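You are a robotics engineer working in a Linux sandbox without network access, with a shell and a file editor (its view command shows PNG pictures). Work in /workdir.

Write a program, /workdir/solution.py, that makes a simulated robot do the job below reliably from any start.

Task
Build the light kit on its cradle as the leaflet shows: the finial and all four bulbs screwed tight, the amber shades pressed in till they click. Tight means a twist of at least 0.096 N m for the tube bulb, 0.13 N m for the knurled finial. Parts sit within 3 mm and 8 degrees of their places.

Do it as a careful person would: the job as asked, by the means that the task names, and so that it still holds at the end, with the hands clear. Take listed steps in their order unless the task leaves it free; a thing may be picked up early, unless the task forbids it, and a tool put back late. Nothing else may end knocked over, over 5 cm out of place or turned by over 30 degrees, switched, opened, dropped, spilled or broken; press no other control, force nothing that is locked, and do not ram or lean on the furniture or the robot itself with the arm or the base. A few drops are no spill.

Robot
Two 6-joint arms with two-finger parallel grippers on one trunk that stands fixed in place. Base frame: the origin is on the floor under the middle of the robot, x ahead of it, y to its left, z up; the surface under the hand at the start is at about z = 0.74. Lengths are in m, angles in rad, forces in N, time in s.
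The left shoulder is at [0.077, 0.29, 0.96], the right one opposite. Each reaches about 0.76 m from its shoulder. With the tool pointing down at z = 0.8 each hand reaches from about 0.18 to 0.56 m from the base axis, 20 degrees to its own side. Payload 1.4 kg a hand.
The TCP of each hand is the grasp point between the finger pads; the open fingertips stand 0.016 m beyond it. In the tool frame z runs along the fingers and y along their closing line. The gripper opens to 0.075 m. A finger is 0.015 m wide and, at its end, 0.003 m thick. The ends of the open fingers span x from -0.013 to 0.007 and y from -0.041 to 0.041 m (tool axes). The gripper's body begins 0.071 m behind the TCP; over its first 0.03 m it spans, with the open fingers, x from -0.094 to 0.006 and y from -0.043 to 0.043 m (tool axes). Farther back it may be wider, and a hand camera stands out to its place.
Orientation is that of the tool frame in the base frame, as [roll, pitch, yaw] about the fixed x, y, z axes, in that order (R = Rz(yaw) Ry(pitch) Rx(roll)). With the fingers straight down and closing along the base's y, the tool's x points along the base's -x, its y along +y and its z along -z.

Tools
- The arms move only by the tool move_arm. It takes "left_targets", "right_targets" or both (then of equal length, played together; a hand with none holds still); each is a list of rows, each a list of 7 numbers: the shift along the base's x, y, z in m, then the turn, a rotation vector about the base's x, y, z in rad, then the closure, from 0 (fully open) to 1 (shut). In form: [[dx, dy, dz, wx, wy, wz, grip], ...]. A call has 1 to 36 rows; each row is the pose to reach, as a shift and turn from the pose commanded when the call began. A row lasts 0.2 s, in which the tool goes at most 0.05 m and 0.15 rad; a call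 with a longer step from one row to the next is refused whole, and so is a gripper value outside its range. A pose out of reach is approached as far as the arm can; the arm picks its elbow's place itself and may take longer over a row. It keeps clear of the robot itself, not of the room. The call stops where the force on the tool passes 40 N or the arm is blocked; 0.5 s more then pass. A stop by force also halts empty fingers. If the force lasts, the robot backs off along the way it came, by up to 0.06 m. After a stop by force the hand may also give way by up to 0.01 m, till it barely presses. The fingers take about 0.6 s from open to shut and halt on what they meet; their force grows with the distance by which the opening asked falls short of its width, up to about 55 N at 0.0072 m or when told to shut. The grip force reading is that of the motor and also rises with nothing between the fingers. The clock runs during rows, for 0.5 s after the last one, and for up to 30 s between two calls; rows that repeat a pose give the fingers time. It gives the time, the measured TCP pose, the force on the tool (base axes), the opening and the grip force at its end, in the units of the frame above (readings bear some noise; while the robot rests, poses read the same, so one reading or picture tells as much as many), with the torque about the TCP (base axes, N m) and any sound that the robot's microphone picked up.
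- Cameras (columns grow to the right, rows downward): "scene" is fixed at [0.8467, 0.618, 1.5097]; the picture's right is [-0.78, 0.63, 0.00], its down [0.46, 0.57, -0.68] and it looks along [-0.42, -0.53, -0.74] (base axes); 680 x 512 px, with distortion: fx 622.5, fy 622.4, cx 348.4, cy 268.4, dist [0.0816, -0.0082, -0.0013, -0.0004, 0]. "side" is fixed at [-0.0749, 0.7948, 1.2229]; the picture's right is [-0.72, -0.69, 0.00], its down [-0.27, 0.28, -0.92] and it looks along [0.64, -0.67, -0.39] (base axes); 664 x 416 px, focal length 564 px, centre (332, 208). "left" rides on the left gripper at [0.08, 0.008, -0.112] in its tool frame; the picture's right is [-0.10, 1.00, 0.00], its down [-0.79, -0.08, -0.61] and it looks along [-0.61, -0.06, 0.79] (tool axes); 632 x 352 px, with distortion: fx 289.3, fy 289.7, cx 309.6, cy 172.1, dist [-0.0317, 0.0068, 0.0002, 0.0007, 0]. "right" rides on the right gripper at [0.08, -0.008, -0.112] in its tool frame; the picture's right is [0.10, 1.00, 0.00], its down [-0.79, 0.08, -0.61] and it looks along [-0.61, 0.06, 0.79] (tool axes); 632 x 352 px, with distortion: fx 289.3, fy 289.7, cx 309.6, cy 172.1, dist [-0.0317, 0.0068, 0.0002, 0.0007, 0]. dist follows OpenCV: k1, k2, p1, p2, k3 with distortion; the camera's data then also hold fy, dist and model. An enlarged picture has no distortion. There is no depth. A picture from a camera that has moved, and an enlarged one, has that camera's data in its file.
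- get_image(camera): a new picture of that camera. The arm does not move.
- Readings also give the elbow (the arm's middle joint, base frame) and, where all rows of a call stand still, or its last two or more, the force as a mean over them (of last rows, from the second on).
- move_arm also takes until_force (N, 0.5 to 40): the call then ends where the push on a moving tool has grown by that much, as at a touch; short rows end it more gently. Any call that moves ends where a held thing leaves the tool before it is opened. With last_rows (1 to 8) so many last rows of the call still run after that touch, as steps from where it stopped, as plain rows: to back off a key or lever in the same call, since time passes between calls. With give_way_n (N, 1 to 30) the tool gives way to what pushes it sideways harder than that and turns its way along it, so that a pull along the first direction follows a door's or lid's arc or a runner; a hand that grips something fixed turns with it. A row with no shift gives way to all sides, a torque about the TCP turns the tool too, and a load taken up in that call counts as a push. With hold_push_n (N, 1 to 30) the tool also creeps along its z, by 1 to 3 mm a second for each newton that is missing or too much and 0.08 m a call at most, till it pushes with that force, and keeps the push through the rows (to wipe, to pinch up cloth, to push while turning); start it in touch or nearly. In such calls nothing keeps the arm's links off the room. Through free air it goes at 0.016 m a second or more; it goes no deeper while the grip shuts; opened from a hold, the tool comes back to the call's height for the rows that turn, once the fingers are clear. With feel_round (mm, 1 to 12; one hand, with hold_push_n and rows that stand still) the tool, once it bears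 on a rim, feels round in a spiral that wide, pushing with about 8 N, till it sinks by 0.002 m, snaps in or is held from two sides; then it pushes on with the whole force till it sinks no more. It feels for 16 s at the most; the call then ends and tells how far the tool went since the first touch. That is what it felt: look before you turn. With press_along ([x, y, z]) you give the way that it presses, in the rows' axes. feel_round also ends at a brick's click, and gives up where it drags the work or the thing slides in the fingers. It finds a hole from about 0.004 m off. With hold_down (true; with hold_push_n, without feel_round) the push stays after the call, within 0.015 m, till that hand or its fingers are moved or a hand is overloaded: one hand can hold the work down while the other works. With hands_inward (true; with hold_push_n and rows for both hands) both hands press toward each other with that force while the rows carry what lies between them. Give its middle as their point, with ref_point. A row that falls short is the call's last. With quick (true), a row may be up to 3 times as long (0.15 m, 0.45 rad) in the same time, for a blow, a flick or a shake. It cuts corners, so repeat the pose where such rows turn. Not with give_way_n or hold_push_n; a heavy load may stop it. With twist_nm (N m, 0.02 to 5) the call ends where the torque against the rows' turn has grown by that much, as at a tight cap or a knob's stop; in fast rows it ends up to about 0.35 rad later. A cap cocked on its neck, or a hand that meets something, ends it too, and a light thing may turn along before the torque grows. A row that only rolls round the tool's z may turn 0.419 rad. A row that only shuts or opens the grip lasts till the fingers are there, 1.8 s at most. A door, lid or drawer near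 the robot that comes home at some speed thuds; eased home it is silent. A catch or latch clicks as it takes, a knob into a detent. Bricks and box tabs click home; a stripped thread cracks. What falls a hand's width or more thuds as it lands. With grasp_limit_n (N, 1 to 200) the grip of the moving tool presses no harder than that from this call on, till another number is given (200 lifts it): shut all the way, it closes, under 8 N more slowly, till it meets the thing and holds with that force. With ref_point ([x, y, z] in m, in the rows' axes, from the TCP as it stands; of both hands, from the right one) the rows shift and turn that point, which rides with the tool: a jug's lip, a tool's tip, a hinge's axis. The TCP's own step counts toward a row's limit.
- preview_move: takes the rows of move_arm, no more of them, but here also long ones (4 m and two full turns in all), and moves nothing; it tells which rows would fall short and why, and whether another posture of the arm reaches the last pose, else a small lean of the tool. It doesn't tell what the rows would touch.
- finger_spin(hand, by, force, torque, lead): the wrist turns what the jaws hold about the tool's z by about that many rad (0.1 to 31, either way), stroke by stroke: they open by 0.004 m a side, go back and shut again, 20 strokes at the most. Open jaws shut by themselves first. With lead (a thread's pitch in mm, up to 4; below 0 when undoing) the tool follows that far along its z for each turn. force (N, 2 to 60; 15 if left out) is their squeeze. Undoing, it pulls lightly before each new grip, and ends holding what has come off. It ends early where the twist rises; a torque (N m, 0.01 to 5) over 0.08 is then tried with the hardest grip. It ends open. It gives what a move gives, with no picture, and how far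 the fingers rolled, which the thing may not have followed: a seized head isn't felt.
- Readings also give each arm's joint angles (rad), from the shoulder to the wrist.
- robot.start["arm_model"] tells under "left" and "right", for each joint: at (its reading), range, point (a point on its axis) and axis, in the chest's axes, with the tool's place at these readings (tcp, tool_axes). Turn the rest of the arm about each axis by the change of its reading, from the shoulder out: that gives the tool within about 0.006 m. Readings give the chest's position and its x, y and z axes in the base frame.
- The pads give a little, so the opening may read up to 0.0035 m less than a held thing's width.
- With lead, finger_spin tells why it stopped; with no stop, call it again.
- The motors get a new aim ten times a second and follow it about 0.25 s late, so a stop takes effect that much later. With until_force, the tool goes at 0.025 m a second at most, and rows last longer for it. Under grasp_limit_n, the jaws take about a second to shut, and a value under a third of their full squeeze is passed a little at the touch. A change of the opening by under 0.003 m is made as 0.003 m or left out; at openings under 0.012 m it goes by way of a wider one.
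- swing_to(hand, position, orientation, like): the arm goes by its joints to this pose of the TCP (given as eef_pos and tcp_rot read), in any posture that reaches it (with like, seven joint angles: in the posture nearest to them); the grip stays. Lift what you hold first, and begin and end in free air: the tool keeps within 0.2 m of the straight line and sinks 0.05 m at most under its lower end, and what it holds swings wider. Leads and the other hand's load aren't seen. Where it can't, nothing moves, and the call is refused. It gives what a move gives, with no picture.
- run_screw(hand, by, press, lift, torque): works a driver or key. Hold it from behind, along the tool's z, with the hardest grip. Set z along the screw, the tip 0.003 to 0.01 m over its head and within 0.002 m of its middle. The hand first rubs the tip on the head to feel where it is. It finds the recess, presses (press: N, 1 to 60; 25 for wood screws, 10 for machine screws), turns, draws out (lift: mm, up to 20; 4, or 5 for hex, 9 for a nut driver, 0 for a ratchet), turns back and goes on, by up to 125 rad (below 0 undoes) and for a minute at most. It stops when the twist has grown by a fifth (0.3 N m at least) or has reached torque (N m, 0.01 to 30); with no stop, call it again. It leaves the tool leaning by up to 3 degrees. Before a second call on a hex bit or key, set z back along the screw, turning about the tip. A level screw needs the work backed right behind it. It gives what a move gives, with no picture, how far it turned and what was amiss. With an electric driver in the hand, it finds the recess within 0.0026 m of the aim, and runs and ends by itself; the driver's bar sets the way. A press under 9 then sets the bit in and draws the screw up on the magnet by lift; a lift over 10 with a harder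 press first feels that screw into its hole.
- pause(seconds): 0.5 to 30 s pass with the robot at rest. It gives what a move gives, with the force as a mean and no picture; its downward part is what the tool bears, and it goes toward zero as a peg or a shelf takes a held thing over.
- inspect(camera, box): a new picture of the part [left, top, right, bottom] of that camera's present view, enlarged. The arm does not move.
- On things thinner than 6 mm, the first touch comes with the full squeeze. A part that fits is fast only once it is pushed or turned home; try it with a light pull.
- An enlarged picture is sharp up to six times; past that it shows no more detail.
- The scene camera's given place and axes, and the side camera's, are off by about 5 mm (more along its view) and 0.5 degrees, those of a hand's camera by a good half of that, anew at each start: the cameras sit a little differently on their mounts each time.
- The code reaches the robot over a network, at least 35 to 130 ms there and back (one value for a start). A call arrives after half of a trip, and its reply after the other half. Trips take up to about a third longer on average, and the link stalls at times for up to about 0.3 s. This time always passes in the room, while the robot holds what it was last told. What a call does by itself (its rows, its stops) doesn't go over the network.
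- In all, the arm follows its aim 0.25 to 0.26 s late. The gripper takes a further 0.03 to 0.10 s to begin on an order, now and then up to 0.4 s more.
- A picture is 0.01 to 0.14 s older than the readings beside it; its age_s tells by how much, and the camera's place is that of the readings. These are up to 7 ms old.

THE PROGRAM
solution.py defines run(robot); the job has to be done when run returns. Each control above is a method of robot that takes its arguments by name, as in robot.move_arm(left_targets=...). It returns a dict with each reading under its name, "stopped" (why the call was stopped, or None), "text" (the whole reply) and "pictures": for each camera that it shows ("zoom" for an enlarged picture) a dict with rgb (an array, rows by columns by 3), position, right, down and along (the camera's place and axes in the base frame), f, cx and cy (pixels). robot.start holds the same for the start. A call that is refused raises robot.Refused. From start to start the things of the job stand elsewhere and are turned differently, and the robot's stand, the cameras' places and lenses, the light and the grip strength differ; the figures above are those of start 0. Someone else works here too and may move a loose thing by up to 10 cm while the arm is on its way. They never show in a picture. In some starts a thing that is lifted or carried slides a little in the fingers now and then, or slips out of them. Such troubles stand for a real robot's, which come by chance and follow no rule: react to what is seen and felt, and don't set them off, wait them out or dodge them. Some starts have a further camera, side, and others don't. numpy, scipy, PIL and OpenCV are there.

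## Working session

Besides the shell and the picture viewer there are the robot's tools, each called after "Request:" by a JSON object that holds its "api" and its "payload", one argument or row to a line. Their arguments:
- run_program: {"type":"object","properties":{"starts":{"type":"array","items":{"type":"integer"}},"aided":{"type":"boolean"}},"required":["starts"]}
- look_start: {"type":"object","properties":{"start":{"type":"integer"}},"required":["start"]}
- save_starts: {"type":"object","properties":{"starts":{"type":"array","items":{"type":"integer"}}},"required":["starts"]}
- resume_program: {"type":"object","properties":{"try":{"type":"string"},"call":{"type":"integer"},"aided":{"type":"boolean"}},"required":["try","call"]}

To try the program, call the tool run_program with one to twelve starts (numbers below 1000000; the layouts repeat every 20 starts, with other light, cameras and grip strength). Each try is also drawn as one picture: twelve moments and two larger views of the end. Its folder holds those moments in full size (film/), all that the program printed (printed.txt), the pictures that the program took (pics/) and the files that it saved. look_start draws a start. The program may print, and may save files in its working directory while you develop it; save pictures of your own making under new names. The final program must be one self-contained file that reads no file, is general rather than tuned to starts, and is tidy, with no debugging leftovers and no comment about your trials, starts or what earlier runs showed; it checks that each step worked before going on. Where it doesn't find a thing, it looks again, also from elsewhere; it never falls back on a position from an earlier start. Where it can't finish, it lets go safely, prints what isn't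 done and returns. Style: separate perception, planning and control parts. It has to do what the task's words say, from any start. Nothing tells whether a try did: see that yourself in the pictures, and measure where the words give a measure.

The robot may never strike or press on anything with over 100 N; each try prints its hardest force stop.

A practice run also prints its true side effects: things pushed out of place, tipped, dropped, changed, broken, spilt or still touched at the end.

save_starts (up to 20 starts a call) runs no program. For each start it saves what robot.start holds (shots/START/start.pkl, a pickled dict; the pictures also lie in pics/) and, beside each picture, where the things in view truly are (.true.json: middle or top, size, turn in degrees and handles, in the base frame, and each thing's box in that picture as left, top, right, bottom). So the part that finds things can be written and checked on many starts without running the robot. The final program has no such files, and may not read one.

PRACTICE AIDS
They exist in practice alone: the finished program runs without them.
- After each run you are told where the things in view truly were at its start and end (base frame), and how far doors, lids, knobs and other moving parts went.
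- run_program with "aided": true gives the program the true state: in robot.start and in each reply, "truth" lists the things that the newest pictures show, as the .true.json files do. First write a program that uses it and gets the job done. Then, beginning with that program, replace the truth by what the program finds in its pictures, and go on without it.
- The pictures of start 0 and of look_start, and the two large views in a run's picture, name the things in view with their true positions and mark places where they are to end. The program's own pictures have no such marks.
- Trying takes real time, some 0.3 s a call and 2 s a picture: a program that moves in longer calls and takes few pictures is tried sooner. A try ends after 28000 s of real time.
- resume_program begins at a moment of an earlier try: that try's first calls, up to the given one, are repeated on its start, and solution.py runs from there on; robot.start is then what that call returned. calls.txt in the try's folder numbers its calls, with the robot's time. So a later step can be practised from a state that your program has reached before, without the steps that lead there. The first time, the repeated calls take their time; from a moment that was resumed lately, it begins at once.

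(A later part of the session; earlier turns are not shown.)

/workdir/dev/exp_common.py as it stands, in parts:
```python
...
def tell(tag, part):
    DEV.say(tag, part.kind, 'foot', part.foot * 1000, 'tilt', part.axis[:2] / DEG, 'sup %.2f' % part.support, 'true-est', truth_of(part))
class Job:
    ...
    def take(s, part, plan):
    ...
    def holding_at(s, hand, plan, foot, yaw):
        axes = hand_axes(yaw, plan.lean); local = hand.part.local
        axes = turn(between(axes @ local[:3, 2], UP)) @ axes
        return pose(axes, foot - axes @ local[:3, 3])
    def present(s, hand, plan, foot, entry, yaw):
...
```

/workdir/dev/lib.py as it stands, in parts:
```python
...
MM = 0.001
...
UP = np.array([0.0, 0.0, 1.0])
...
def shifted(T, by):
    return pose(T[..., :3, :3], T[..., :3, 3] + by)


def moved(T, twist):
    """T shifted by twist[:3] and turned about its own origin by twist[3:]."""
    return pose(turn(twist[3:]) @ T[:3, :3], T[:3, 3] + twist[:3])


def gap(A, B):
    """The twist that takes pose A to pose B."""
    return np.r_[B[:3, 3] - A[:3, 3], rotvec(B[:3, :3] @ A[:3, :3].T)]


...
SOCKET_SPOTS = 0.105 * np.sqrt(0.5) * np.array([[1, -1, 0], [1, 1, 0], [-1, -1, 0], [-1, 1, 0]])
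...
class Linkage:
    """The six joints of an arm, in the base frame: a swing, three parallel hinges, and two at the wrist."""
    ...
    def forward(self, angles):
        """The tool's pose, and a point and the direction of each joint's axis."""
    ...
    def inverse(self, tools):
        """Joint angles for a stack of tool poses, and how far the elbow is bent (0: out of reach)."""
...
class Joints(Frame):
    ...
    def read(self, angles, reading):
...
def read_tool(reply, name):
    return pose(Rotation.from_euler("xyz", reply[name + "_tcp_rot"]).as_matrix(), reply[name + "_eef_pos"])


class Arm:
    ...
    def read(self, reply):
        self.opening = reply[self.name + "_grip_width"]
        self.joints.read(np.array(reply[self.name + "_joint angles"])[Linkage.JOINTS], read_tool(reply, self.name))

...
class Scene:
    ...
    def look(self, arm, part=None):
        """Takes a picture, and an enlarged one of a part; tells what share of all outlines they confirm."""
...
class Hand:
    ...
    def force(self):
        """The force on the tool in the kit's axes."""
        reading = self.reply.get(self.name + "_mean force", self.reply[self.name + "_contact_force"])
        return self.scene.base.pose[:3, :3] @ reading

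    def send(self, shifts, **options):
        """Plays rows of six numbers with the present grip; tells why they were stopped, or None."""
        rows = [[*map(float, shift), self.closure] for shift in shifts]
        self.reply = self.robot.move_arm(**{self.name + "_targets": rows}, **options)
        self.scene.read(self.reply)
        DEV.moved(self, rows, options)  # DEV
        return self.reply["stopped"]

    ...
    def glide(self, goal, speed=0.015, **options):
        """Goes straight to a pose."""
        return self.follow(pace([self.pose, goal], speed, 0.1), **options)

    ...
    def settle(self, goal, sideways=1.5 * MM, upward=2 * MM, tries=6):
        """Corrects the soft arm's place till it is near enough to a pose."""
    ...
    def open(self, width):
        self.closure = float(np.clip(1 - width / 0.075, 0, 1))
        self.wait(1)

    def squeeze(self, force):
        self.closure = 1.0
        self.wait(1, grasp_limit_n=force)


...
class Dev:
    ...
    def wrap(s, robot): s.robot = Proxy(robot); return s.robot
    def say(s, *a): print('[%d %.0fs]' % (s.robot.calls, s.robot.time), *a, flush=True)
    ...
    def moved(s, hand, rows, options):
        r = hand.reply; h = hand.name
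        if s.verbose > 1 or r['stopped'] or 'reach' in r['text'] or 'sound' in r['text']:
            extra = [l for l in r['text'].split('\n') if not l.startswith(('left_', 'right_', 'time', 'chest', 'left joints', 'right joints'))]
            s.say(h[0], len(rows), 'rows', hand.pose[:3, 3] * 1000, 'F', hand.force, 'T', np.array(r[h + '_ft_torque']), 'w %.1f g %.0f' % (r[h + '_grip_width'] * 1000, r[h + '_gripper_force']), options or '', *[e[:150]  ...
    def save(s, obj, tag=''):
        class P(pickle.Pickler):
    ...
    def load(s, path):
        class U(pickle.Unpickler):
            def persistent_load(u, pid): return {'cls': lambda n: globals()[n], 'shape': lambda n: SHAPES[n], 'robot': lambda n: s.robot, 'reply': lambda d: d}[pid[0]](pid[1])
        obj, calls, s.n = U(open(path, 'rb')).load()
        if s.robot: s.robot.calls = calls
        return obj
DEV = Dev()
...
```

```bash
cd /workdir; cat dev/devkit.py dev/exp_common.py dev/exp1.py dev/build.py dev/show.py; ls runs
```

```text
import pickle, os, sys, time, json
np.set_printoptions(precision=2, suppress=True, linewidth=170)
class Proxy:
    def __init__(s, robot): s._r = robot; s.start = robot.start; s.Refused = robot.Refused; s.calls = 0; s.truth = dict(robot.start).get('truth'); s.time = robot.start['time']
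    def __getattr__(s, name):
        f = getattr(s._r, name)
        def call(**kw):
            r = f(**kw); s.calls += 1
            if r.get('truth') is not None: s.truth = r['truth']
            s.time = r.get('time', s.time)
            return r
        return call
class Dev:
    robot = None; n = 0; verbose = 1; images = True; log = []
    def wrap(s, robot): s.robot = Proxy(robot); return s.robot
    def say(s, *a): print('[%d %.0fs]' % (s.robot.calls, s.robot.time), *a, flush=True)
    def looked(s, scene, arm, sights, confirmed):
        s.n += 1
        allm = np.concatenate([[0.], *confirmed.values()])
        low = ['%s%.2f' % (getattr(b, 'kind', 'tool'), np.mean(m)) for b, m in confirmed.items() if len(m) >= 15 and (np.mean(m) < 0.4 or b.parent is not None)]
        if s.verbose: s.say('look', s.n, arm.name, '%d pts %.2f' % (len(allm), allm.mean()), *low)
        with open('looks.pkl', 'ab') as f:
            pickle.dump(dict(n=s.n, arm=arm.name, calls=[g.view.call for g in sights], cam=arm.camera.pose, board=scene.board.pose, things=[(t.kind, t.pose, t.parent is not None, t.support) for t in scene.things], hands=[(a.tool.pose, a.opening) for a in scene.arms.values()], fingers=len(sights[0].bodies) == 1), f)
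        if not s.images: return
        ims = []
        for g in sights:
            v = g.view; v.pose = g.camera.pose; o = g.predict(v); im = v.rgb.astype(np.uint8).copy()
            for p in o.pixels: cv2.circle(im, tuple(np.round(p * 16).astype(int).tolist()), 14, (255, 0, 0), -1, cv2.LINE_AA, 4)
            ims.append(cv2.resize(im, (632, 352)))
        cv2.imwrite('look%03d.jpg' % s.n, np.hstack(ims)[:, :, ::-1], [cv2.IMWRITE_JPEG_QUALITY, 88])
    def moved(s, hand, rows, options):
        r = hand.reply; h = hand.name
        if s.verbose > 1 or r['stopped'] or 'reach' in r['text'] or 'sound' in r['text']:
            extra = [l for l in r['text'].split('\n') if not l.startswith(('left_', 'right_', 'time', 'chest', 'left joints', 'right joints'))]
            s.say(h[0], len(rows), 'rows', hand.pose[:3, 3] * 1000, 'F', hand.force, 'T', np.array(r[h + '_ft_torque']), 'w %.1f g %.0f' % (r[h + '_grip_width'] * 1000, r[h + '_gripper_force']), options or '', *[e[:150] for e in extra])
    def save(s, obj, tag=''):
        class P(pickle.Pickler):
            def persistent_id(p, o):
                if isinstance(o, type) and globals().get(o.__name__) is o: return ('cls', o.__name__)
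                if isinstance(o, Shape): return ('shape', [k for k, v in SHAPES.items() if v is o][0])
                if o is s.robot: return ('robot', '')
                if isinstance(o, dict) and 'pictures' in o and 'text' in o: return ('reply', {k: v for k, v in o.items() if k != 'pictures'})
        with open('ck%04d.pkl' % s.robot.calls, 'wb') as f: P(f).dump((obj, s.robot.calls, s.n))
        s.say('checkpoint', tag)
    def load(s, path):
        class U(pickle.Unpickler):
            def persistent_load(u, pid): return {'cls': lambda n: globals()[n], 'shape': lambda n: SHAPES[n], 'robot': lambda n: s.robot, 'reply': lambda d: d}[pid[0]](pid[1])
        obj, calls, s.n = U(open(path, 'rb')).load()
        if s.robot: s.robot.calls = calls
        return obj
DEV = Dev()
def nominal(scene):
    c = np.array([.523, .16]); parts = {}
    def add(k, x, y, z=0.):
        t = scene.add(k, pose(p=(x - c[0], y - c[1], z)), spread((1, 1, .1), .1)); parts.setdefault(k, []).append(t)
    add('cap', .383, .16); add('neck', .383, .228); add('finial', .383, .092)
    for x in (.503, .593):
        for y in (-.11, -.02): add('cup', x, y)
    for y in (.296, .354, .412, .47): add('sleeve', .413, y)
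    for y in (.035, -.028, -.091, -.154): add('bulb', .413, y, .003); add('holder', .413, y)
    for x in (.498, .593):
        for y in (.335, .43): add('shade', x, y)
    return parts
def truth_of(thing):
    tr = DEV.robot.truth
    if not tr: return None
    items = tr if isinstance(tr, list) else sum([v if isinstance(v, list) else [v] for v in tr.values()], [])
    best = None
    for t in items:
        m = t.get('centre')
        if m is None or thing.kind not in json.dumps(t).lower(): continue
        d = np.array(m) - (.523, .16, .749) - thing.middle
        if best is None or norm(d) < norm(best): best = d
    return None if best is None else best * 1000
def tell(tag, part):
    DEV.say(tag, part.kind, 'foot', part.foot * 1000, 'tilt', part.axis[:2] / DEG, 'sup %.2f' % part.support, 'true-est', truth_of(part))
class Job:
    def __init__(s, robot):
        s.robot = robot
        s.scene = sc = Scene(robot, pose(p=(.523, .16, .749))); s.P = nominal(sc)
        s.hands = {n: Hand(robot, sc, n) for n in sc.arms}
    def prepare(s, which=('left',)):
        sc = s.scene; L, R = s.hands['left'], s.hands['right']
        R.travel(pose(hand_axes(0, 0), (-.24, -.56, .25)))
        L.travel(pose(hand_axes(-10 * DEG, 0), (-.17, .05, .22)))
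        sc.look(L.arm); sc.look(L.arm, sc.things[0])
        for w in (.075, .045, .022):
            L.open(w); sc.look_at_fingers(L.arm)
        L.open(.075)
        DEV.say('mount', gap(L.arm.given_mount, L.arm.camera.local) * 1000)
        for yaw, lean, p in ((-40, 20, (-.08, .05, .18)), (20, 30, (-.04, -.02, .18))):
            L.travel(pose(hand_axes(yaw * DEG, lean * DEG), p)); sc.look(L.arm, sc.things[0])
    def plan(s, part, foot, entry, screwed=False):
        others = [x for x in s.scene.things if x is not part]; k = part.kind
        p = plan_transfer([s.scene.arms['left']], Site(k, part.foot, .04, others), Site(k, np.array(foot), entry - foot[2] + .012, others), screwed)
        DEV.say(k, p.height, (np.array([p.lean, p.take_yaw, p.put_yaw, *p.sweep]) / DEG).round())
        return p
    def take(s, part, plan):
        sc = s.scene; hand = s.hands[plan.arm.name]; k = part.kind
        grasp = lambda up: shifted(grasp_pose(k, plan.height, plan.take_yaw, plan.lean), part.foot + UP * up)
        rise = part.shape.height - (plan.height - 17 * MM) + 15 * MM
        hand.open(open_width(k)); hand.travel(grasp(rise))
        sc.look(hand.arm, part); tell('above', part)
        hand.settle(grasp(rise), 3 * MM, 6 * MM)
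        hand.glide(grasp(7 * MM))
        sc.look(hand.arm, part); tell('near', part)
        ok = hand.settle(grasp(0), 1.5 * MM, 1.5 * MM)
        DEV.say('settled', ok, gap(grasp(0), hand.pose) * 1000)
        hand.squeeze(GRIPS[k].force)
        DEV.say('gripped', hand.arm.opening * 1000, hand.reply[hand.name + '_gripper_force'], hand.force)
        local = inv(hand.pose) @ part.pose; pivot = UP * plan.height
        local = hinge(carry(local, pivot), between(local[:3, 2], unit(local[:3, 2] * (1, 0, 1)))) @ local
        local = shifted(local, -carry(local, pivot) * (0, 1, 0))
        part.put(hand.pose @ local, spread((.7, .4, .7), (.4, 1.5, .4)), hand.arm.tool, pivot); hand.part = part
        hand.glide(shifted(hand.pose, UP * 30 * MM))
        sc.look(hand.arm, part); tell('lifted', part)
        DEV.say('hold change', gap(local, part.local) * 1000, 'w', hand.arm.opening * 1000)
        return hand
    def holding_at(s, hand, plan, foot, yaw):
        axes = hand_axes(yaw, plan.lean); local = hand.part.local
        axes = turn(between(axes @ local[:3, 2], UP)) @ axes
        return pose(axes, foot - axes @ local[:3, 3])
    def present(s, hand, plan, foot, entry, yaw):
        sc = s.scene; part = hand.part
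        at = lambda z: s.holding_at(hand, plan, np.r_[foot[:2], z], yaw)
        hand.travel(at(entry + 15 * MM))
        for up in (10, 5):
            sc.belief.loosen(part.slot, spread((.3, .1, .3), (.1, .5, .1)))
            sc.look(hand.arm, part); tell('over', part)
            ok = hand.settle(at(entry + up * MM), .9 * MM if up < 6 else 2 * MM, 3 * MM)
            DEV.say('settled', ok, gap(at(entry + up * MM), hand.pose) * 1000)
        return at
    def lower(s, hand, at, z, force=4):
        for _ in range(3):
            stop = hand.glide(at(z - 6 * MM), until_force=force)
            tell('down', hand.part); DEV.say(hand.force)
            if hand.part.foot[2] < z + 2 * MM: break
    def release(s, hand, foot):
        sc = s.scene; part = hand.part
        hand.open(open_width(part.kind)); hand.part = None
        part.put(pose(p=foot), spread((.5, .5, 1), .5))
        hand.glide(shifted(hand.pose, UP * 25 * MM))
        sc.look(hand.arm, part); tell('released', part)
    def place(s, part, foot, entry):
        foot = np.array(foot, float); plan = s.plan(part, foot, entry); hand = s.take(part, plan)
        at = s.present(hand, plan, foot, entry, plan.put_yaw); s.lower(hand, at, foot[2]); s.release(hand, foot)
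    def screw(s, hand, plan, foot, strokes, twist=.2, force=20, pitch=1 * MM):
        sc = s.scene; part = hand.part; a, b = plan.sweep[1], plan.sweep[0]; n = int((a - b) / .14) + 2
        z = part.foot[2]
        for stroke in range(strokes):
            ref = hand.pose; drop = pitch * (a - b) / 2 / np.pi
            poses = np.array([shifted(hinge(foot, -UP * f * (a - b)) @ ref, -UP * drop * f) for f in np.linspace(0, 1, n)[1:]])
            stop = hand.follow(poses, twist_nm=twist); turned = yaw_of(ref) - yaw_of(hand.pose)
            DEV.say('stroke', stroke, 'turned', turned / DEG, 'F', hand.force, 'T', np.array(hand.reply[hand.name + '_ft_torque']), 'w', hand.arm.opening * 1000)
            if stop:
                for k in range(2): hand.wait(2); DEV.say('T', np.array(hand.reply[hand.name + '_ft_torque']))
            hand.open(open_width(part.kind)); hand.part = None
            z -= pitch * turned / 2 / np.pi
            part.put(pose(p=np.r_[foot[:2], z]), spread((.2, .2, 1.5), .3))
            g = lambda yaw: shifted(grasp_pose(part.kind, plan.height, yaw, plan.lean), np.r_[foot[:2], z])
            hand.follow(np.array([g(y) for y in np.linspace(yaw_of(hand.pose), a, n)[1:]]))
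            sc.look(hand.arm, part); tell('free', part); z = part.foot[2]
            if stop: return True
            hand.settle(g(a), 1.5 * MM, 2 * MM)
            hand.squeeze(force); hand.part = part
            if stroke % 4 == 3: DEV.save(s, 'stroke')
def run(robot):
    robot = DEV.wrap(robot); fin = robot.start['time'] > 260
    job = DEV.load('/workdir/runs/009_start0/ck0200.pkl' if fin else '/workdir/runs/009_start7/ck0189.pkl'); P = job.P; sc = job.scene; sc.read(robot.start)
    hand = job.hands['left']; plan = job.cur; part = P['finial'][0] if fin else P['bulb'][3]; DEV.verbose = 0
    g = lambda yaw: shifted(grasp_pose(part.kind, plan.height, yaw, plan.lean), part.foot)
    for force in (30, 60):
        a = plan.sweep[1] - (20 if fin else 0) * DEG
        hand.open(open_width(part.kind)); hand.glide(g(a)); sc.look(hand.arm, part); tell('free', part); hand.settle(g(a), 1 * MM, 1.5 * MM)
        hand.squeeze(force); y0 = yaw_of(hand.pose); ref = hand.pose
        for k in range(1, 21):
            hand.follow(np.array([hinge(part.foot, -UP * 1.5 * DEG * j) @ hand.pose for j in (1, 2)]))
            r = hand.reply
            DEV.say(force, 3 * k, '%.1f' % ((y0 - yaw_of(hand.pose)) / DEG), 'T', np.array(r['left_ft_torque']), 'F', hand.force, r['left_gripper_force'], (hand.pose[:3, 3] - ref[:3, 3]) * 1000)
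    hand.open(open_width(part.kind)); hand.glide(g(a)); sc.look(hand.arm, part); tell('free', part)
import glob,sys,re,os
os.chdir(os.path.dirname(os.path.abspath(__file__)))
def build(extra=None,final=False,out='../solution.py'):
    src=''.join(open(f).read() for f in sorted(glob.glob('s[0-9]_*.py')))
    if final: src=''.join(l for l in src.splitlines(True) if not l.rstrip().endswith('# DEV'))
    for e in extra or []: src+='\n\n'+open(e).read()
    open(out,'w').write(src.rstrip()+'\n')
if __name__=='__main__':
    a=sys.argv[1:]
    build(['devkit.py'],out='lib.py')
    if a==['final']: build(final=True)
    elif a: build(['devkit.py']+[x for x in a if x!='dev'])
import sys,cv2,numpy as np
d=sys.argv[1]; ims=[cv2.imread(f'/workdir/runs/{d}/look{int(n):03d}.jpg') for n in sys.argv[2:]]
cv2.imwrite('/workdir/tmp/a.png',np.vstack([cv2.resize(i,(1264,352)) if i.shape[1]>700 else np.hstack([i,i*0]) for i in ims]))
002_start1
003_start0
004_start13
004_start3
004_start5
005_start0
005_start1
005_start4
006_start0
006_start1
007_start0
008_start0
009_start0
009_start7
010_start7
011_start0
```

View /workdir/start0/pics/000_scene.png

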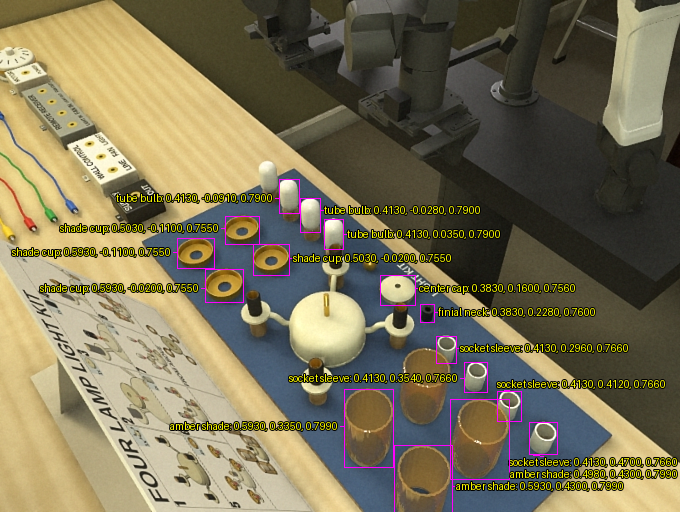

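```bash
cd /workdir; cat > dev/exp1.py <<'EOF'
def run(robot):
    robot = DEV.wrap(robot)
    job = DEV.load('/workdir/runs/009_start7/ck0189.pkl'); P = job.P; sc = job.scene; sc.read(robot.start)
    hand = job.hands['left']; DEV.verbose = 1
    hand.open(.075)
    hand.glide(shifted(hand.pose, UP * .06))
    part = P['shade'][0]; foot = SOCKET_SPOTS[0] + UP * .048
    plan = job.plan(part, foot, .147)
    hand = job.take(part, plan)
    at = job.present(hand, plan, foot, .147, plan.put_yaw)
    hand.glide(at(.068), until_force=5); sc.look(hand.arm, part); tell('mid', part)
    hand.settle(at(.066), 1 * MM, 2 * MM); sc.look(hand.arm, part); tell('mid', part)
    job.cur = plan; DEV.save(job, 'shade over cup')
    DEV.verbose = 2
    hand.glide(at(.044), until_force=4); tell('down', part)
    sc.look(hand.arm, part); tell('down', part)
    for k in range(12):
        hand.send([[0, 0, -.003, 0, 0, 0]]); 
        if k in (0,): print(hand.reply['text']); print([k for k in hand.reply if k != 'text'])
        DEV.say({k: v for k, v in hand.reply.items() if 'sound' in k or 'hear' in k})
        if hand.force[2] > 30: break
    sc.look(hand.arm, part); tell('down', part)
EOF
python3 dev/build.py dev exp_common.py exp1.py
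```

```text
(no output)
```

Request:
{"api": "resume_program", "payload": {
  "try": "009_start7",
  "call": 189,
  "aided": true
}}

```text
start 7: the program ran to its end; ended at 270 s after 51 calls; force stops 0; side effects: lk shade is still touched; picture: runs/012_start7/film.png
truly, at the start (base frame, m): shade cup middle [0.593, -0.02, 0.755], turned -90.0 degrees; socket sleeve middle [0.413, 0.47, 0.766], turned -90.0 degrees; shade cup middle [0.593, -0.11, 0.755], turned -90.0 degrees; socket sleeve middle [0.413, 0.412, 0.766], turned -90.0 degrees; shade cup middle [0.503, -0.02, 0.755], turned -90.0 degrees; socket sleeve middle [0.413, 0.354, 0.766], turned -90.0 degrees; shade cup middle [0.503, -0.11, 0.755], turned -90.0 degrees; socket sleeve middle [0.413, 0.296, 0.766], turned -90.0 degrees; center cap middle [0.383, 0.16, 0.756], turned -90.0 degrees; finial neck middle [0.383, 0.228, 0.76], turned -90.0 degrees; tube bulb middle [0.413, 0.035, 0.79], turned 90.0 degrees; amber shade middle [0.593, 0.43, 0.799], turned 90.0 degrees; tube bulb middle [0.413, -0.028, 0.79], turned 90.0 degrees; amber shade middle [0.593, 0.335, 0.799], turned 90.0 degrees; tube bulb middle [0.413, -0.091, 0.79], turned 90.0 degrees; amber shade middle [0.498, 0.43, 0.799], turned 90.0 degrees
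truly, at the end (base frame, m): shade cup middle [0.593, -0.02, 0.755], turned -90.0 degrees; socket sleeve middle [0.413, 0.47, 0.766], turned -90.0 degrees; shade cup middle [0.593, -0.11, 0.755], turned -90.0 degrees; socket sleeve middle [0.413, 0.412, 0.766], turned -90.0 degrees; shade cup middle [0.6, 0.085, 0.803], turned -104.0 degrees; socket sleeve middle [0.413, 0.354, 0.766], turned -90.0 degrees; shade cup middle [0.503, -0.11, 0.755], turned -90.0 degrees; center cap middle [0.383, 0.16, 0.756], turned -90.0 degrees; finial neck middle [0.383, 0.228, 0.76], turned -90.0 degrees; tube bulb middle [0.413, 0.035, 0.79], turned 90.0 degrees; amber shade middle [0.593, 0.43, 0.799], turned 90.0 degrees; tube bulb middle [0.413, -0.028, 0.79], turned 90.0 degrees; amber shade middle [0.593, 0.335, 0.799], turned 90.0 degrees; tube bulb middle [0.413, -0.091, 0.79], turned 90.0 degrees; amber shade middle [0.498, 0.43, 0.799], turned 90.0 degrees; amber shade middle [0.605, 0.082, 0.85], turned 64.0 degrees
4, 0.0]
left_grip_width: 0.0583
left_gripper_force: 16.4
left_joint angles: [0.384, 0.689, 0.0, 1.517, 0.035, 1.606, 0.091]
left_elbow: [0.234, 0.23, 1.1639]
right_eef_pos: [0.2826, -0.4016, 0.9987]
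right_tcp_rot: [-3.134, 0.005, 3.14]
right_contact_force: [-0.3, 1.1, 0.3]
right_ft_torque: [0.03, 0.0, 0.02]
right_grip_width: 0.0751
right_gripper_force: 0.1
right_joint angles: [-0.361, 0.044, 0.0, 1.705, 1.384, 1.576, -0.361]
right_elbow: [0.09, -0.311, 1.224]
left joints allow a turn about the tool's z of: [2.094, -1.92]
chest position: [0.0, -0.0001, 0.9599]
chest axes: [[1.0, 0.0, 0.0], [0.0, 1.0, 0.0], [0.0, 0.0, 1.0]]
['stopped', 'time', 'left_eef_pos', 'left_tcp_rot', 'left_contact_force', 'left_ft_torque', 'left_grip_width', 'left_gripper_force', 'left_joint angles', 'left_elbow', 'right_eef_pos', 'right_tcp_rot', 'right_contact_force', 'right_ft_torque', 'right_grip_width', 'right_gripper_force', 'right_joint angles', 'right_elbow', "left joints allow a turn about the tool's z of", 'chest position', 'chest axes', 'truth', 'pictures']
[227 260s] {}
[228 260s] l 1 rows [ 76.75 -74.83 131.53] F [-1.3   0.13  2.5 ] T [0.05 0.09 0.03] w 58.3 g 16 
[228 260s] {}
[229 262s] l 1 rows [ 78.28 -75.22 131.61] F [-1.52 -0.57  2.2 ] T [0.02 0.1  0.06] w 58.3 g 16 
[229 262s] {}
[230 262s] l 1 rows [ 78.96 -74.93 131.42] F [-2.78  1.16  2.79] T [0.   0.11 0.03] w 58.3 g 16 
[230 262s] {}
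[231 263s] l 1 rows [ 80.34 -76.22 131.6 ] F [-2.9   0.07  2.7 ] T [0.01 0.1  0.01] w 58.3 g 16 
[231 263s] {}
[232 264s] l 1 rows [ 82.7  -76.08 132.08] F [-2.    0.05  3.  ] T [-0.01  0.13  0.01] w 58.3 g 16 
[232 264s] {}
[233 265s] l 1 rows [ 83.45 -77.72 131.86] F [-2.08  1.35  4.8 ] T [-0.02  0.13  0.02] w 58.3 g 16 
[233 265s] {}
[234 266s] l 1 rows [ 84.39 -77.92 131.35] F [-4.48  1.1   4.49] T [0.   0.09 0.02] w 58.3 g 16 
[234 266s] {}
[235 266s] l 1 rows [ 84.71 -77.73 131.36] F [-5.47  1.82  4.89] T [-0.05  0.09 -0.06] w 58.3 g 16 
[235 266s] {}
[236 267s] l 1 rows [ 85.12 -76.87 131.18] F [-5.05  2.62  4.89] T [0.02 0.1  0.02] w 58.3 g 15 
[236 267s] {}
[237 269s] l 1 rows [ 85.28 -77.8  130.86] F [-5.37  1.82  7.29] T [0.02 0.1  0.  ] w 58.3 g 16 
[237 269s] {}
[238 270s] l 1 rows [ 85.2  -78.31 130.47] F [-6.48  1.55  7.89] T [ 0.04  0.12 -0.04] w 58.3 g 16 
[238 270s] {}
[240 270s] look 46 left 601 pts 0.33 socket0.00 cup0.15 sleeve0.14 bulb0.28 shade0.27
[240 270s] down shade foot [ 91.48 -82.05  50.6 ] tilt [-4.7   2.29] sup 0.27 true-est [-10.38   5.05 -46.39]
```

```bash
cd /workdir; cut -c1-220 runs/012_start7/printed.txt | head -32; python3 dev/show.py 012_start7 39 42 44 45
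```

```text
[191 227s] shade 0.082 [ 50.   5. -20. -60.  15.]
[195 231s] look 38 left 1068 pts 0.73
[195 231s] above shade foot [-24.78 175.14   0.08] tilt [-0.03 -0.02] sup 0.72 true-est [94.8  -0.12 -0.08]
[199 234s] look 39 left 1221 pts 0.75 socket0.39 socket0.20
[199 234s] near shade foot [-24.73 175.16   0.08] tilt [-0.02 -0.02] sup 0.83 true-est [94.75 -0.15 -0.08]
[202 237s] settled True [ 0.08  1.08 -0.46  1.54  0.2   3.49]
[203 239s] gripped 58.3 15.8 [0.   0.11 0.15]
[206 241s] look 40 left 1065 pts 0.76 shade0.78 shade0.07
[206 241s] lifted shade foot [-34.33 174.32  19.18] tilt [1.83 0.12] sup 0.78 true-est [  7.73  95.58 -19.15]
[206 241s] hold change [ 1.02  0.    0.35 -0.21 -0.6   0.29] w 58.3
[209 244s] look 41 left 267 pts 0.58 shade0.58
[209 244s] over shade foot [ 77.56 -71.29 164.22] tilt [-0.14 -0.26] sup 0.58 true-est [  -2.44   -3.48 -162.22]
[210 246s] settled True [ 0.7   0.3  -2.56  3.67  5.5  -1.71]
[212 246s] look 42 left 267 pts 0.58 shade0.58
[212 246s] over shade foot [ 74.23 -74.09 153.97] tilt [ 0.4  -0.25] sup 0.58 true-est [   0.42   -0.69 -151.97]
[212 246s] settled True [ 0.56 -0.21  1.96  4.42  7.02 -0.72]
[215 250s] look 43 left 511 pts 0.67 socket0.17 shade0.74
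[215 250s] mid shade foot [ 74.54 -75.01  74.06] tilt [-0.5   0.15] sup 0.74 true-est [  0.9   -0.13 -72.06]
[223 256s] look 44 left 613 pts 0.62 socket0.18 cup0.33 sleeve0.31 shade0.71
[223 256s] mid shade foot [ 73.57 -75.08  65.83] tilt [0.25 0.1 ] sup 0.71 true-est [  1.21  -0.01 -63.83]
[223 256s] checkpoint shade over cup
[224 258s] l 3 rows [ 75.62 -74.05 132.27] F [ 0.97 -1.42  0.3 ] T [ 0.04  0.11 -0.01] w 58.3 g 16 {'until_force': 4}
[224 258s] down shade foot [ 75.98 -74.42  49.97] tilt [-0.69  0.36] sup 0.71 true-est [ -0.37   0.1  -47.97]
[226 258s] look 45 left 783 pts 0.62 socket0.14 sleeve0.32 shade0.70
[226 258s] down shade foot [ 75.83 -74.48  50.14] tilt [-0.61  0.45] sup 0.70 true-est [ -0.3    0.09 -48.14]
[227 260s] l 1 rows [ 76.04 -73.95 131.54] F [-1.78  0.94  1.  ] T [0.   0.14 0.  ] w 58.3 g 16 
time: 259.5
left_eef_pos: [0.6004, 0.0838, 0.8834]
left_tcp_rot: [-3.063, 0.899, 2.903]
left_contact_force: [-1.8, 0.9, 1.0]
left_ft_torque: [0.0, 0.14, 0.0]
left_grip_width: 0.0583
```

View /workdir/tmp/a.png

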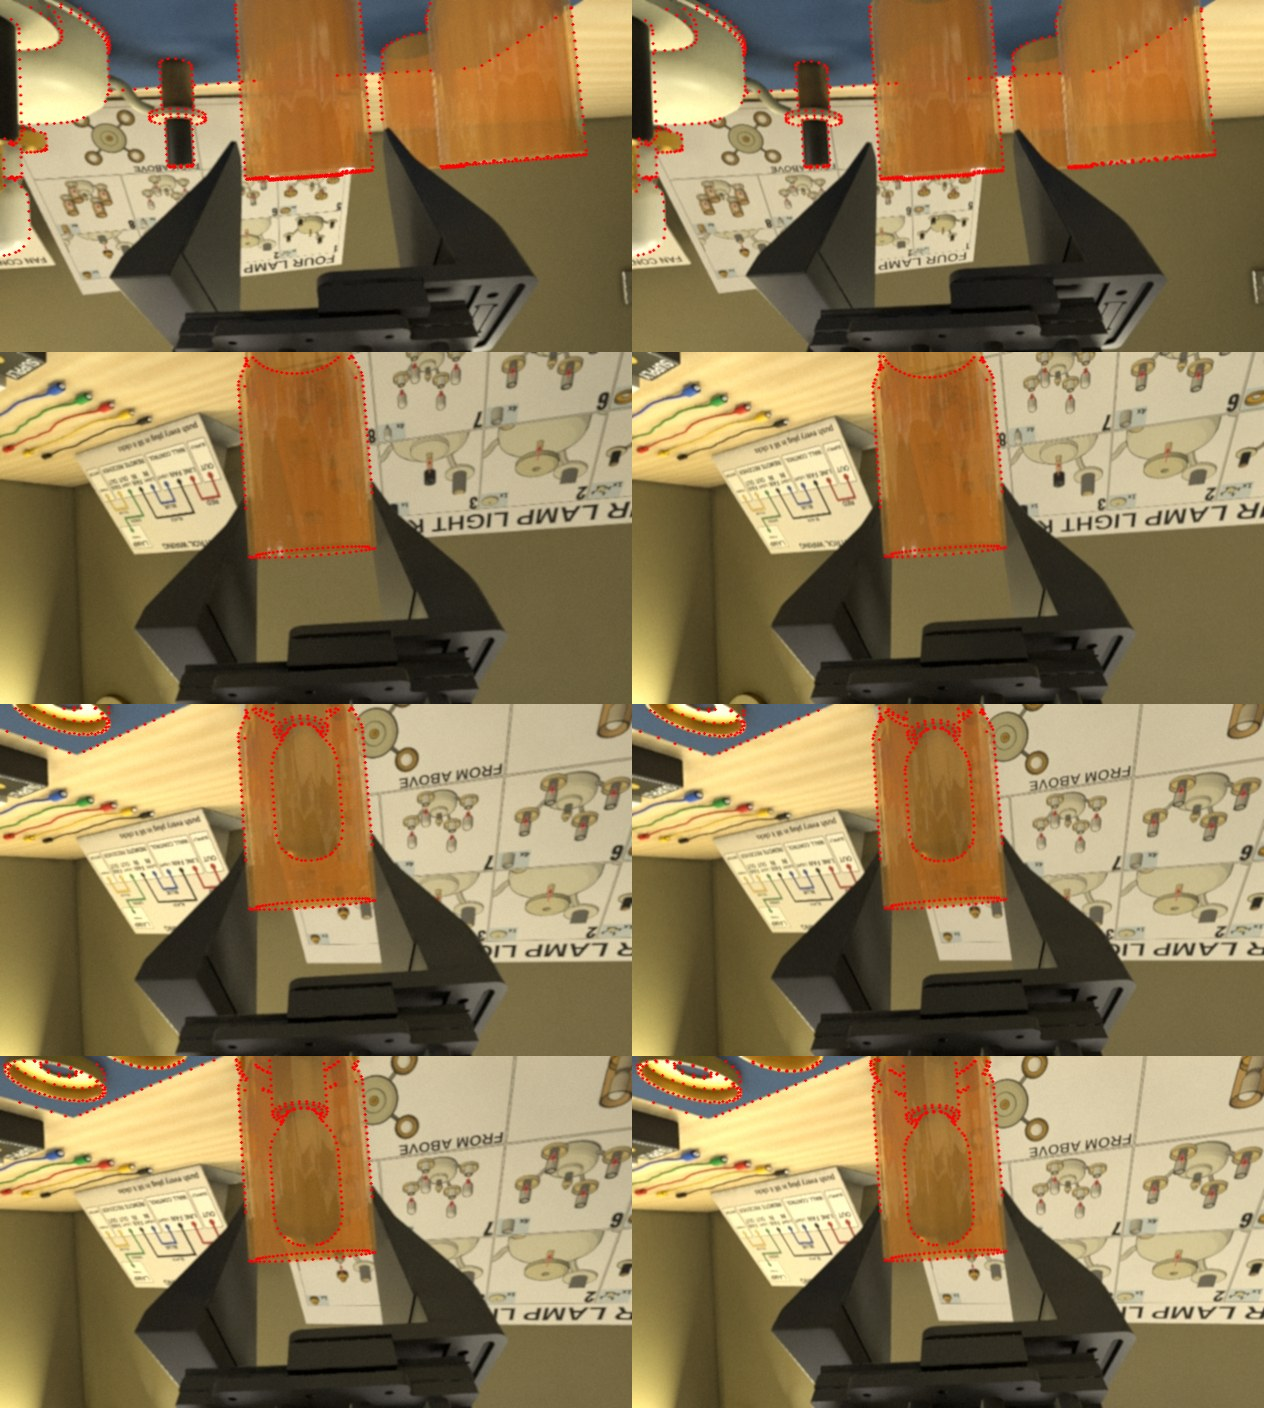

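```bash
cd /workdir; cat > dev/exp1.py <<'EOF'
def run(robot):
    robot = DEV.wrap(robot)
    job = DEV.load('/workdir/runs/012_start7/ck0223.pkl'); P = job.P; sc = job.scene; sc.read(robot.start)
    hand = job.hands['left']; DEV.verbose = 0; part = hand.part; plan = job.cur; foot = SOCKET_SPOTS[0] + UP * .048
    goal = job.holding_at(hand, plan, foot, plan.put_yaw)
    hand.squeeze(35)
    hand.glide(shifted(goal, -UP * .002), until_force=4); tell('down', part)
    log = []; 
    send = hand.send
    def logged(shifts, **o):
        r = send(shifts, **o); rp = hand.reply
        log.append((np.array(shifts[-1]), {k: v for k, v in rp.items() if k != 'pictures'}))
        extra = [l for l in rp['text'].split('\n') if not l.startswith(('left', 'right', 'time', 'chest'))]
        DEV.say(gap(goal, hand.pose) * 1000, 'F', hand.force, 'T', np.array(rp['left_ft_torque']), extra)
        return r
    hand.send = logged
    for k in range(14):
        hand.glide(shifted(goal, -UP * .004))
        if hand.force[2] > 30: break
    pickle.dump((log, hand.arm.linkage.__dict__), open('log.pkl', 'wb'))
    sc.look(hand.arm, part); tell('down', part)
EOF
python3 dev/build.py dev exp_common.py exp1.py
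```

```text
(no output)
```

Request:
{"api": "resume_program", "payload": {
  "try": "012_start7",
  "call": 223,
  "aided": false
}}

```text
start 7: the program ran to its end; ended at 277 s after 18 calls; force stops 0; side effects: lk bulb is still touched; picture: runs/013_start7/film.png
truly, at the start (base frame, m): shade cup middle [0.593, -0.02, 0.755], turned -90.0 degrees; socket sleeve middle [0.413, 0.47, 0.766], turned -90.0 degrees; shade cup middle [0.593, -0.11, 0.755], turned -90.0 degrees; socket sleeve middle [0.413, 0.412, 0.766], turned -90.0 degrees; shade cup middle [0.503, -0.02, 0.755], turned -90.0 degrees; socket sleeve middle [0.413, 0.354, 0.766], turned -90.0 degrees; shade cup middle [0.503, -0.11, 0.755], turned -90.0 degrees; socket sleeve middle [0.413, 0.296, 0.766], turned -90.0 degrees; center cap middle [0.383, 0.16, 0.756], turned -90.0 degrees; finial neck middle [0.383, 0.228, 0.76], turned -90.0 degrees; tube bulb middle [0.413, 0.035, 0.79], turned 90.0 degrees; amber shade middle [0.593, 0.43, 0.799], turned 90.0 degrees; tube bulb middle [0.413, -0.028, 0.79], turned 90.0 degrees; amber shade middle [0.593, 0.335, 0.799], turned 90.0 degrees; tube bulb middle [0.413, -0.091, 0.79], turned 90.0 degrees; amber shade middle [0.498, 0.43, 0.799], turned 90.0 degrees
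truly, at the end (base frame, m): shade cup middle [0.593, -0.021, 0.755], turned -90.0 degrees; socket sleeve middle [0.413, 0.469, 0.766], turned -90.0 degrees; shade cup middle [0.593, -0.111, 0.755], turned -90.0 degrees; socket sleeve middle [0.413, 0.411, 0.766], turned -90.0 degrees; shade cup middle [0.598, 0.081, 0.804], turned -105.0 degrees; socket sleeve middle [0.413, 0.353, 0.766], turned -90.0 degrees; shade cup middle [0.503, -0.111, 0.755], turned -90.0 degrees; socket sleeve middle [0.597, 0.079, 0.818], turned -106.0 degrees; center cap middle [0.383, 0.159, 0.756], turned -90.0 degrees; finial neck middle [0.383, 0.227, 0.76], turned -90.0 degrees; tube bulb middle [0.413, 0.034, 0.79], turned 90.0 degrees; amber shade middle [0.593, 0.429, 0.799], turned 90.0 degrees; tube bulb middle [0.413, -0.029, 0.79], turned 90.0 degrees; amber shade middle [0.593, 0.334, 0.799], turned 90.0 degrees; tube bulb middle [0.413, -0.092, 0.79], turned 90.0 degrees; amber shade middle [0.498, 0.429, 0.799], turned 90.0 degrees
[225 264s] l 12 rows [ 70.11 -51.72 124.36] F [-0.2  0.2  0.3] T [ 0.01 -0.01  0.01] w 0.0 g 24 {'until_force': 4} stopped in row 12 (left hand): the force on the tool changed by as much as was asked; the commanded pose now lies on the row's line, as far along as t
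[225 264s] down shade foot [ 69.36 -50.95  42.07] tilt [ 0.07 -0.45] sup 0.71 true-est None
[226 265s] [-2.13 19.23 -6.3  27.61 13.28 25.65] F [-2.1   4.55  1.3 ] T [-0.01 -0.03  0.01] []
[227 266s] [-0.27 17.41 -6.81 39.57 18.49 33.46] F [-6.03  8.04  2.89] T [-0.11 -0.05 -0.06] []
[228 267s] [ 0.17 15.98 -6.87 42.91 17.55 37.22] F [-6.89  9.96  4.49] T [-0.15 -0.04 -0.09] []
[229 268s] [ 0.05 14.9  -6.73 38.52 14.92 36.15] F [-7.71 13.48  6.68] T [-0.18 -0.01 -0.07] []
[230 269s] [  6.59 -12.55  -2.82 -22.64 -29.65 -17.45] F [-3.4   9.08  4.09] T [ 0.1   0.08 -0.06] []
[231 270s] [  5.87 -11.14  -3.05 -24.41 -34.76 -20.77] F [-2.11  8.75  2.89] T [ 0.03  0.   -0.01] []
[232 271s] [  5.72   1.73  -3.97 -10.22 -22.31   8.29] F [ 3.34  6.13 -0.2 ] T [-0.06  0.02 -0.05] []
[233 272s] [  4.27   2.1   -3.65  -8.56 -17.11  11.08] F [ 5.15  6.59 -1.29] T [-0.08  0.02 -0.08] []
[234 273s] [  3.62   2.23  -3.44  -4.91 -11.28   9.51] F [ 6.97  7.24 -2.79] T [-0.1   0.   -0.02] []
[235 273s] [ 3.51  3.34 -3.11 -0.85 -7.18 10.76] F [ 5.97  7.17 -3.09] T [-0.07  0.01 -0.03] []
[236 274s] [  3.31   2.98  -2.81   4.81 -10.69   9.68] F [ 5.26  6.68 -1.99] T [-0.09  0.05 -0.01] []
[237 275s] [  2.82   0.87  -1.03   4.88 -10.68   7.67] F [ 9.37  7.39 -1.59] T [ 0.04 -0.02 -0.02] []
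[238 276s] [ 2.83  0.99 -1.83  7.03 -9.35  4.88] F [ 4.87  7.39 -2.89] T [ 0.   -0.09  0.  ] []
[239 277s] [  2.65   0.79  -1.61   6.82 -11.12   4.69] F [ 6.57  7.55 -1.19] T [ 0.04 -0.03 -0.03] []
[241 277s] down shade foot [ 78.6  -73.09  47.73] tilt [-0.75 -0.31] sup 0.32 true-est None
```

```bash
cd /workdir; wc -l runs/012_start7/calls.txt runs/013_start7/calls.txt; sed -n '186,192p;221,226p' runs/012_start7/calls.txt | cut -c1-200; echo; sed -n '186,192p;221,228p' runs/013_start7/calls.txt | cut -c1-200; head -3 runs/012_start7/calls.txt | cut -c1-200; ls runs/013_start7 runs/013_start7/film
```

```text
 240 runs/012_start7/calls.txt
 241 runs/013_start7/calls.txt
 481 total
186 220.6 s move_arm
187 223.4 s move_arm
188 223.5 s get_image
189 223.7 s inspect
190 224.7 s move_arm
191 226.7 s move_arm
192 227.7 s move_arm
221 255.9 s move_arm
222 256.0 s get_image
223 256.1 s inspect
224 258.0 s move_arm
225 258.1 s get_image
226 258.3 s inspect

186 220.6 s move_arm
187 223.4 s move_arm
188 223.5 s get_image
189 223.7 s inspect
190 224.7 s move_arm
191 226.7 s move_arm
192 227.7 s move_arm
221 255.8 s move_arm
222 255.9 s get_image
223 256.0 s inspect
224 256.9 s move_arm
225 263.5 s move_arm
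226 264.8 s move_arm
227 265.8 s move_arm
228 266.8 s move_arm
1 3.0 s move_arm
2 4.7 s move_arm
3 4.8 s get_image
runs/013_start7:
calls.txt
film
film.png
log.pkl
look045.jpg
looks.pkl
pics
printed.txt
solution.py

runs/013_start7/film:
00_224s.png
01_224s.png
02_235s.png
03_235s.png
04_235s.png
05_250s.png
06_250s.png
07_264s.png
08_264s.png
09_264s.png
10_277s.png
11_277s.png
```

View /workdir/runs/013_start7/film.png

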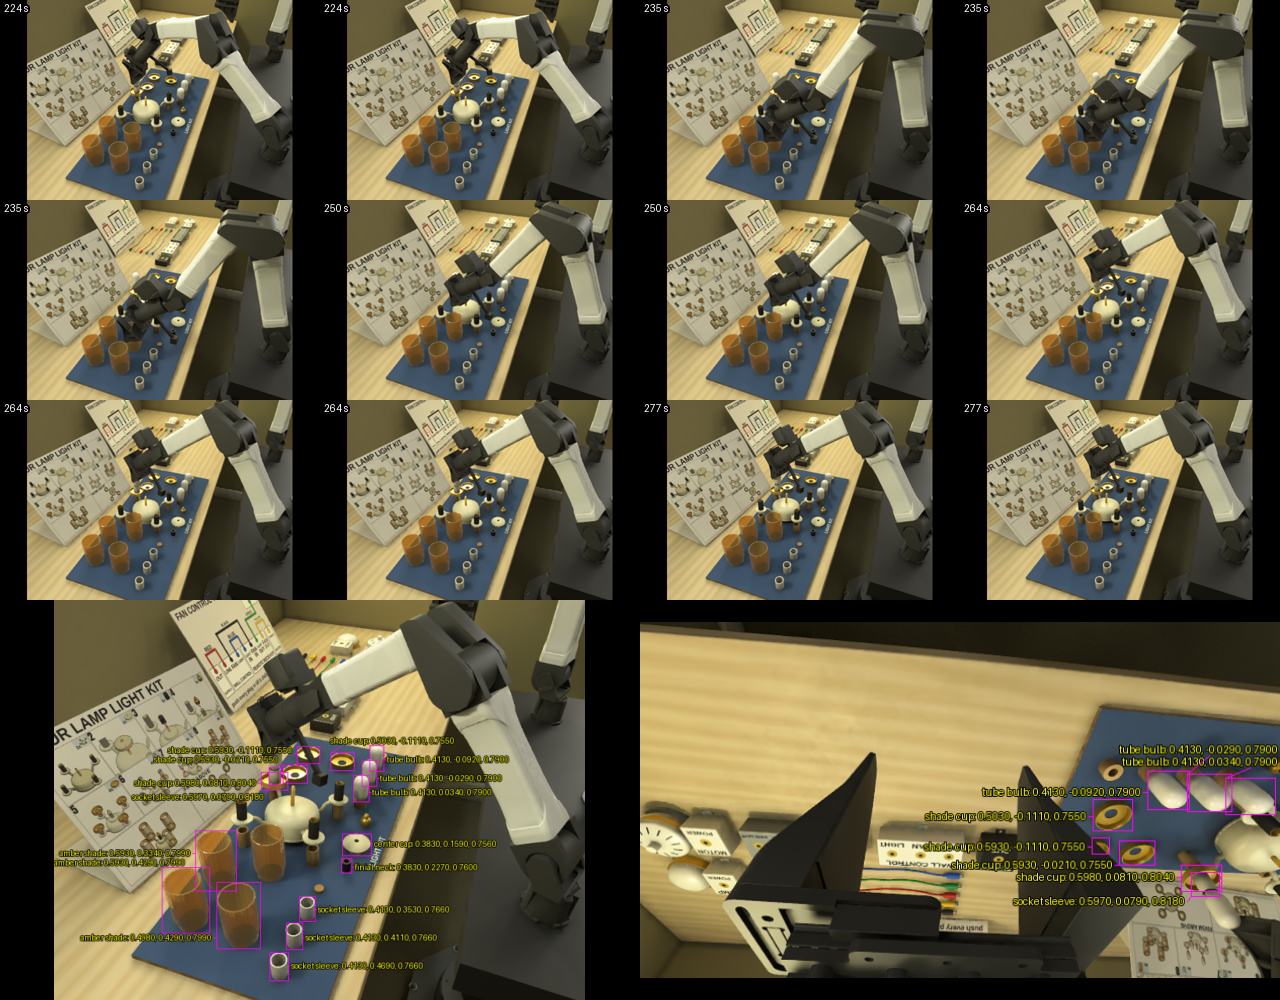

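```bash
cd /workdir/dev; cat > t.py <<'EOF'
from lib import *
log, d = pickle.load(open('../runs/013_start7/log.pkl','rb'))
L = Linkage.__new__(Linkage); L.__dict__.update(d)
cmd=None; rows=[]
for k,(sh,r) in enumerate(log):
    T = read_tool(r,'left'); q=np.array(r['left_joint angles'])[Linkage.JOINTS]
    if cmd is None: cmd = T.copy()
    else: cmd = moved(cmd, sh)
    qc = L.inverse(cmd[None])[0][0]; qm = L.inverse(T[None])[0][0]
    tool,p,a = L.forward(q)
    F=np.array(r['left_contact_force']); M=np.array(r['left_ft_torque'])
    tau = (a*(np.cross(tool[:3,3]-p,F)+M)).sum(1)
    rows.append(np.r_[qm-qc,tau]); print((qm-qc)*1000, tau)
R=np.array(rows)
for j in range(6):
    c=np.polyfit(R[:,j],R[:,6+j],1); print(j,c,np.std(np.polyval(c,R[:,j])-R[:,6+j]))
EOF
python3 t.py
```

```text
[0. 0. 0. 0. 0. 0.] [-1.98 -0.44  0.53  0.46  0.59 -0.15]
[-17.88  -4.19  -0.29  36.22  32.8  -12.44] [-2.93 -0.96  1.29  1.13  0.81 -0.23]
[-31.29  -7.19  -4.64  75.87  72.07 -23.05] [-3.74 -1.72  1.11  1.17  1.03 -0.29]
[-43.46 -14.32  -2.35 110.46 108.33 -32.51] [-5.46 -2.75  0.88  1.26  1.52 -0.38]
[-30.35  -0.11 -13.75  73.56  96.62 -29.74] [-4.01 -1.69  0.38  0.67  1.14 -0.4 ]
[-25.7   19.32 -20.91  19.13  82.67 -30.01] [-4.21 -1.21  0.39  0.51  1.19 -0.35]
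[-32.2   28.35 -18.44 -15.93  85.22 -28.37] [-4.01  0.05 -0.11 -0.09  1.08 -0.28]
[-37.82  30.12 -10.56 -45.25  89.08 -23.79] [-4.63  0.55 -0.11 -0.2   1.22 -0.33]
[-43.25  31.46  -7.77 -62.58  92.45 -21.74] [-5.45  1.25  0.06 -0.24  1.48 -0.34]
[-47.61  32.88  -9.64 -69.31  97.17 -20.99] [-5.17  1.51  0.45 -0.02  1.41 -0.35]
[-49.5   33.09  -9.88 -77.5  107.11 -23.97] [-4.78  0.97  0.19 -0.07  1.28 -0.28]
[-49.55  31.7  -16.09 -77.3  118.95 -25.38] [-6.1   0.46 -0.95 -0.79  1.74 -0.49]
[-49.94  32.91 -24.   -76.12 128.38 -29.74] [-5.08  1.43  0.64  0.1   1.46 -0.4 ]
[-49.66  32.58 -29.76 -77.08 139.5  -33.87] [-5.53  0.43 -0.38 -0.37  1.58 -0.46]
0 [71.63 -1.91] 0.37253253239327266
1 [65.66 -1.31] 0.5635189745215942
2 [37.04  0.76] 0.47403280263344755
3 [8.51 0.36] 0.26564666787808067
4 [7.79 0.56] 0.12416350450949695
5 [ 7.91 -0.15] 0.05271586306385204
```

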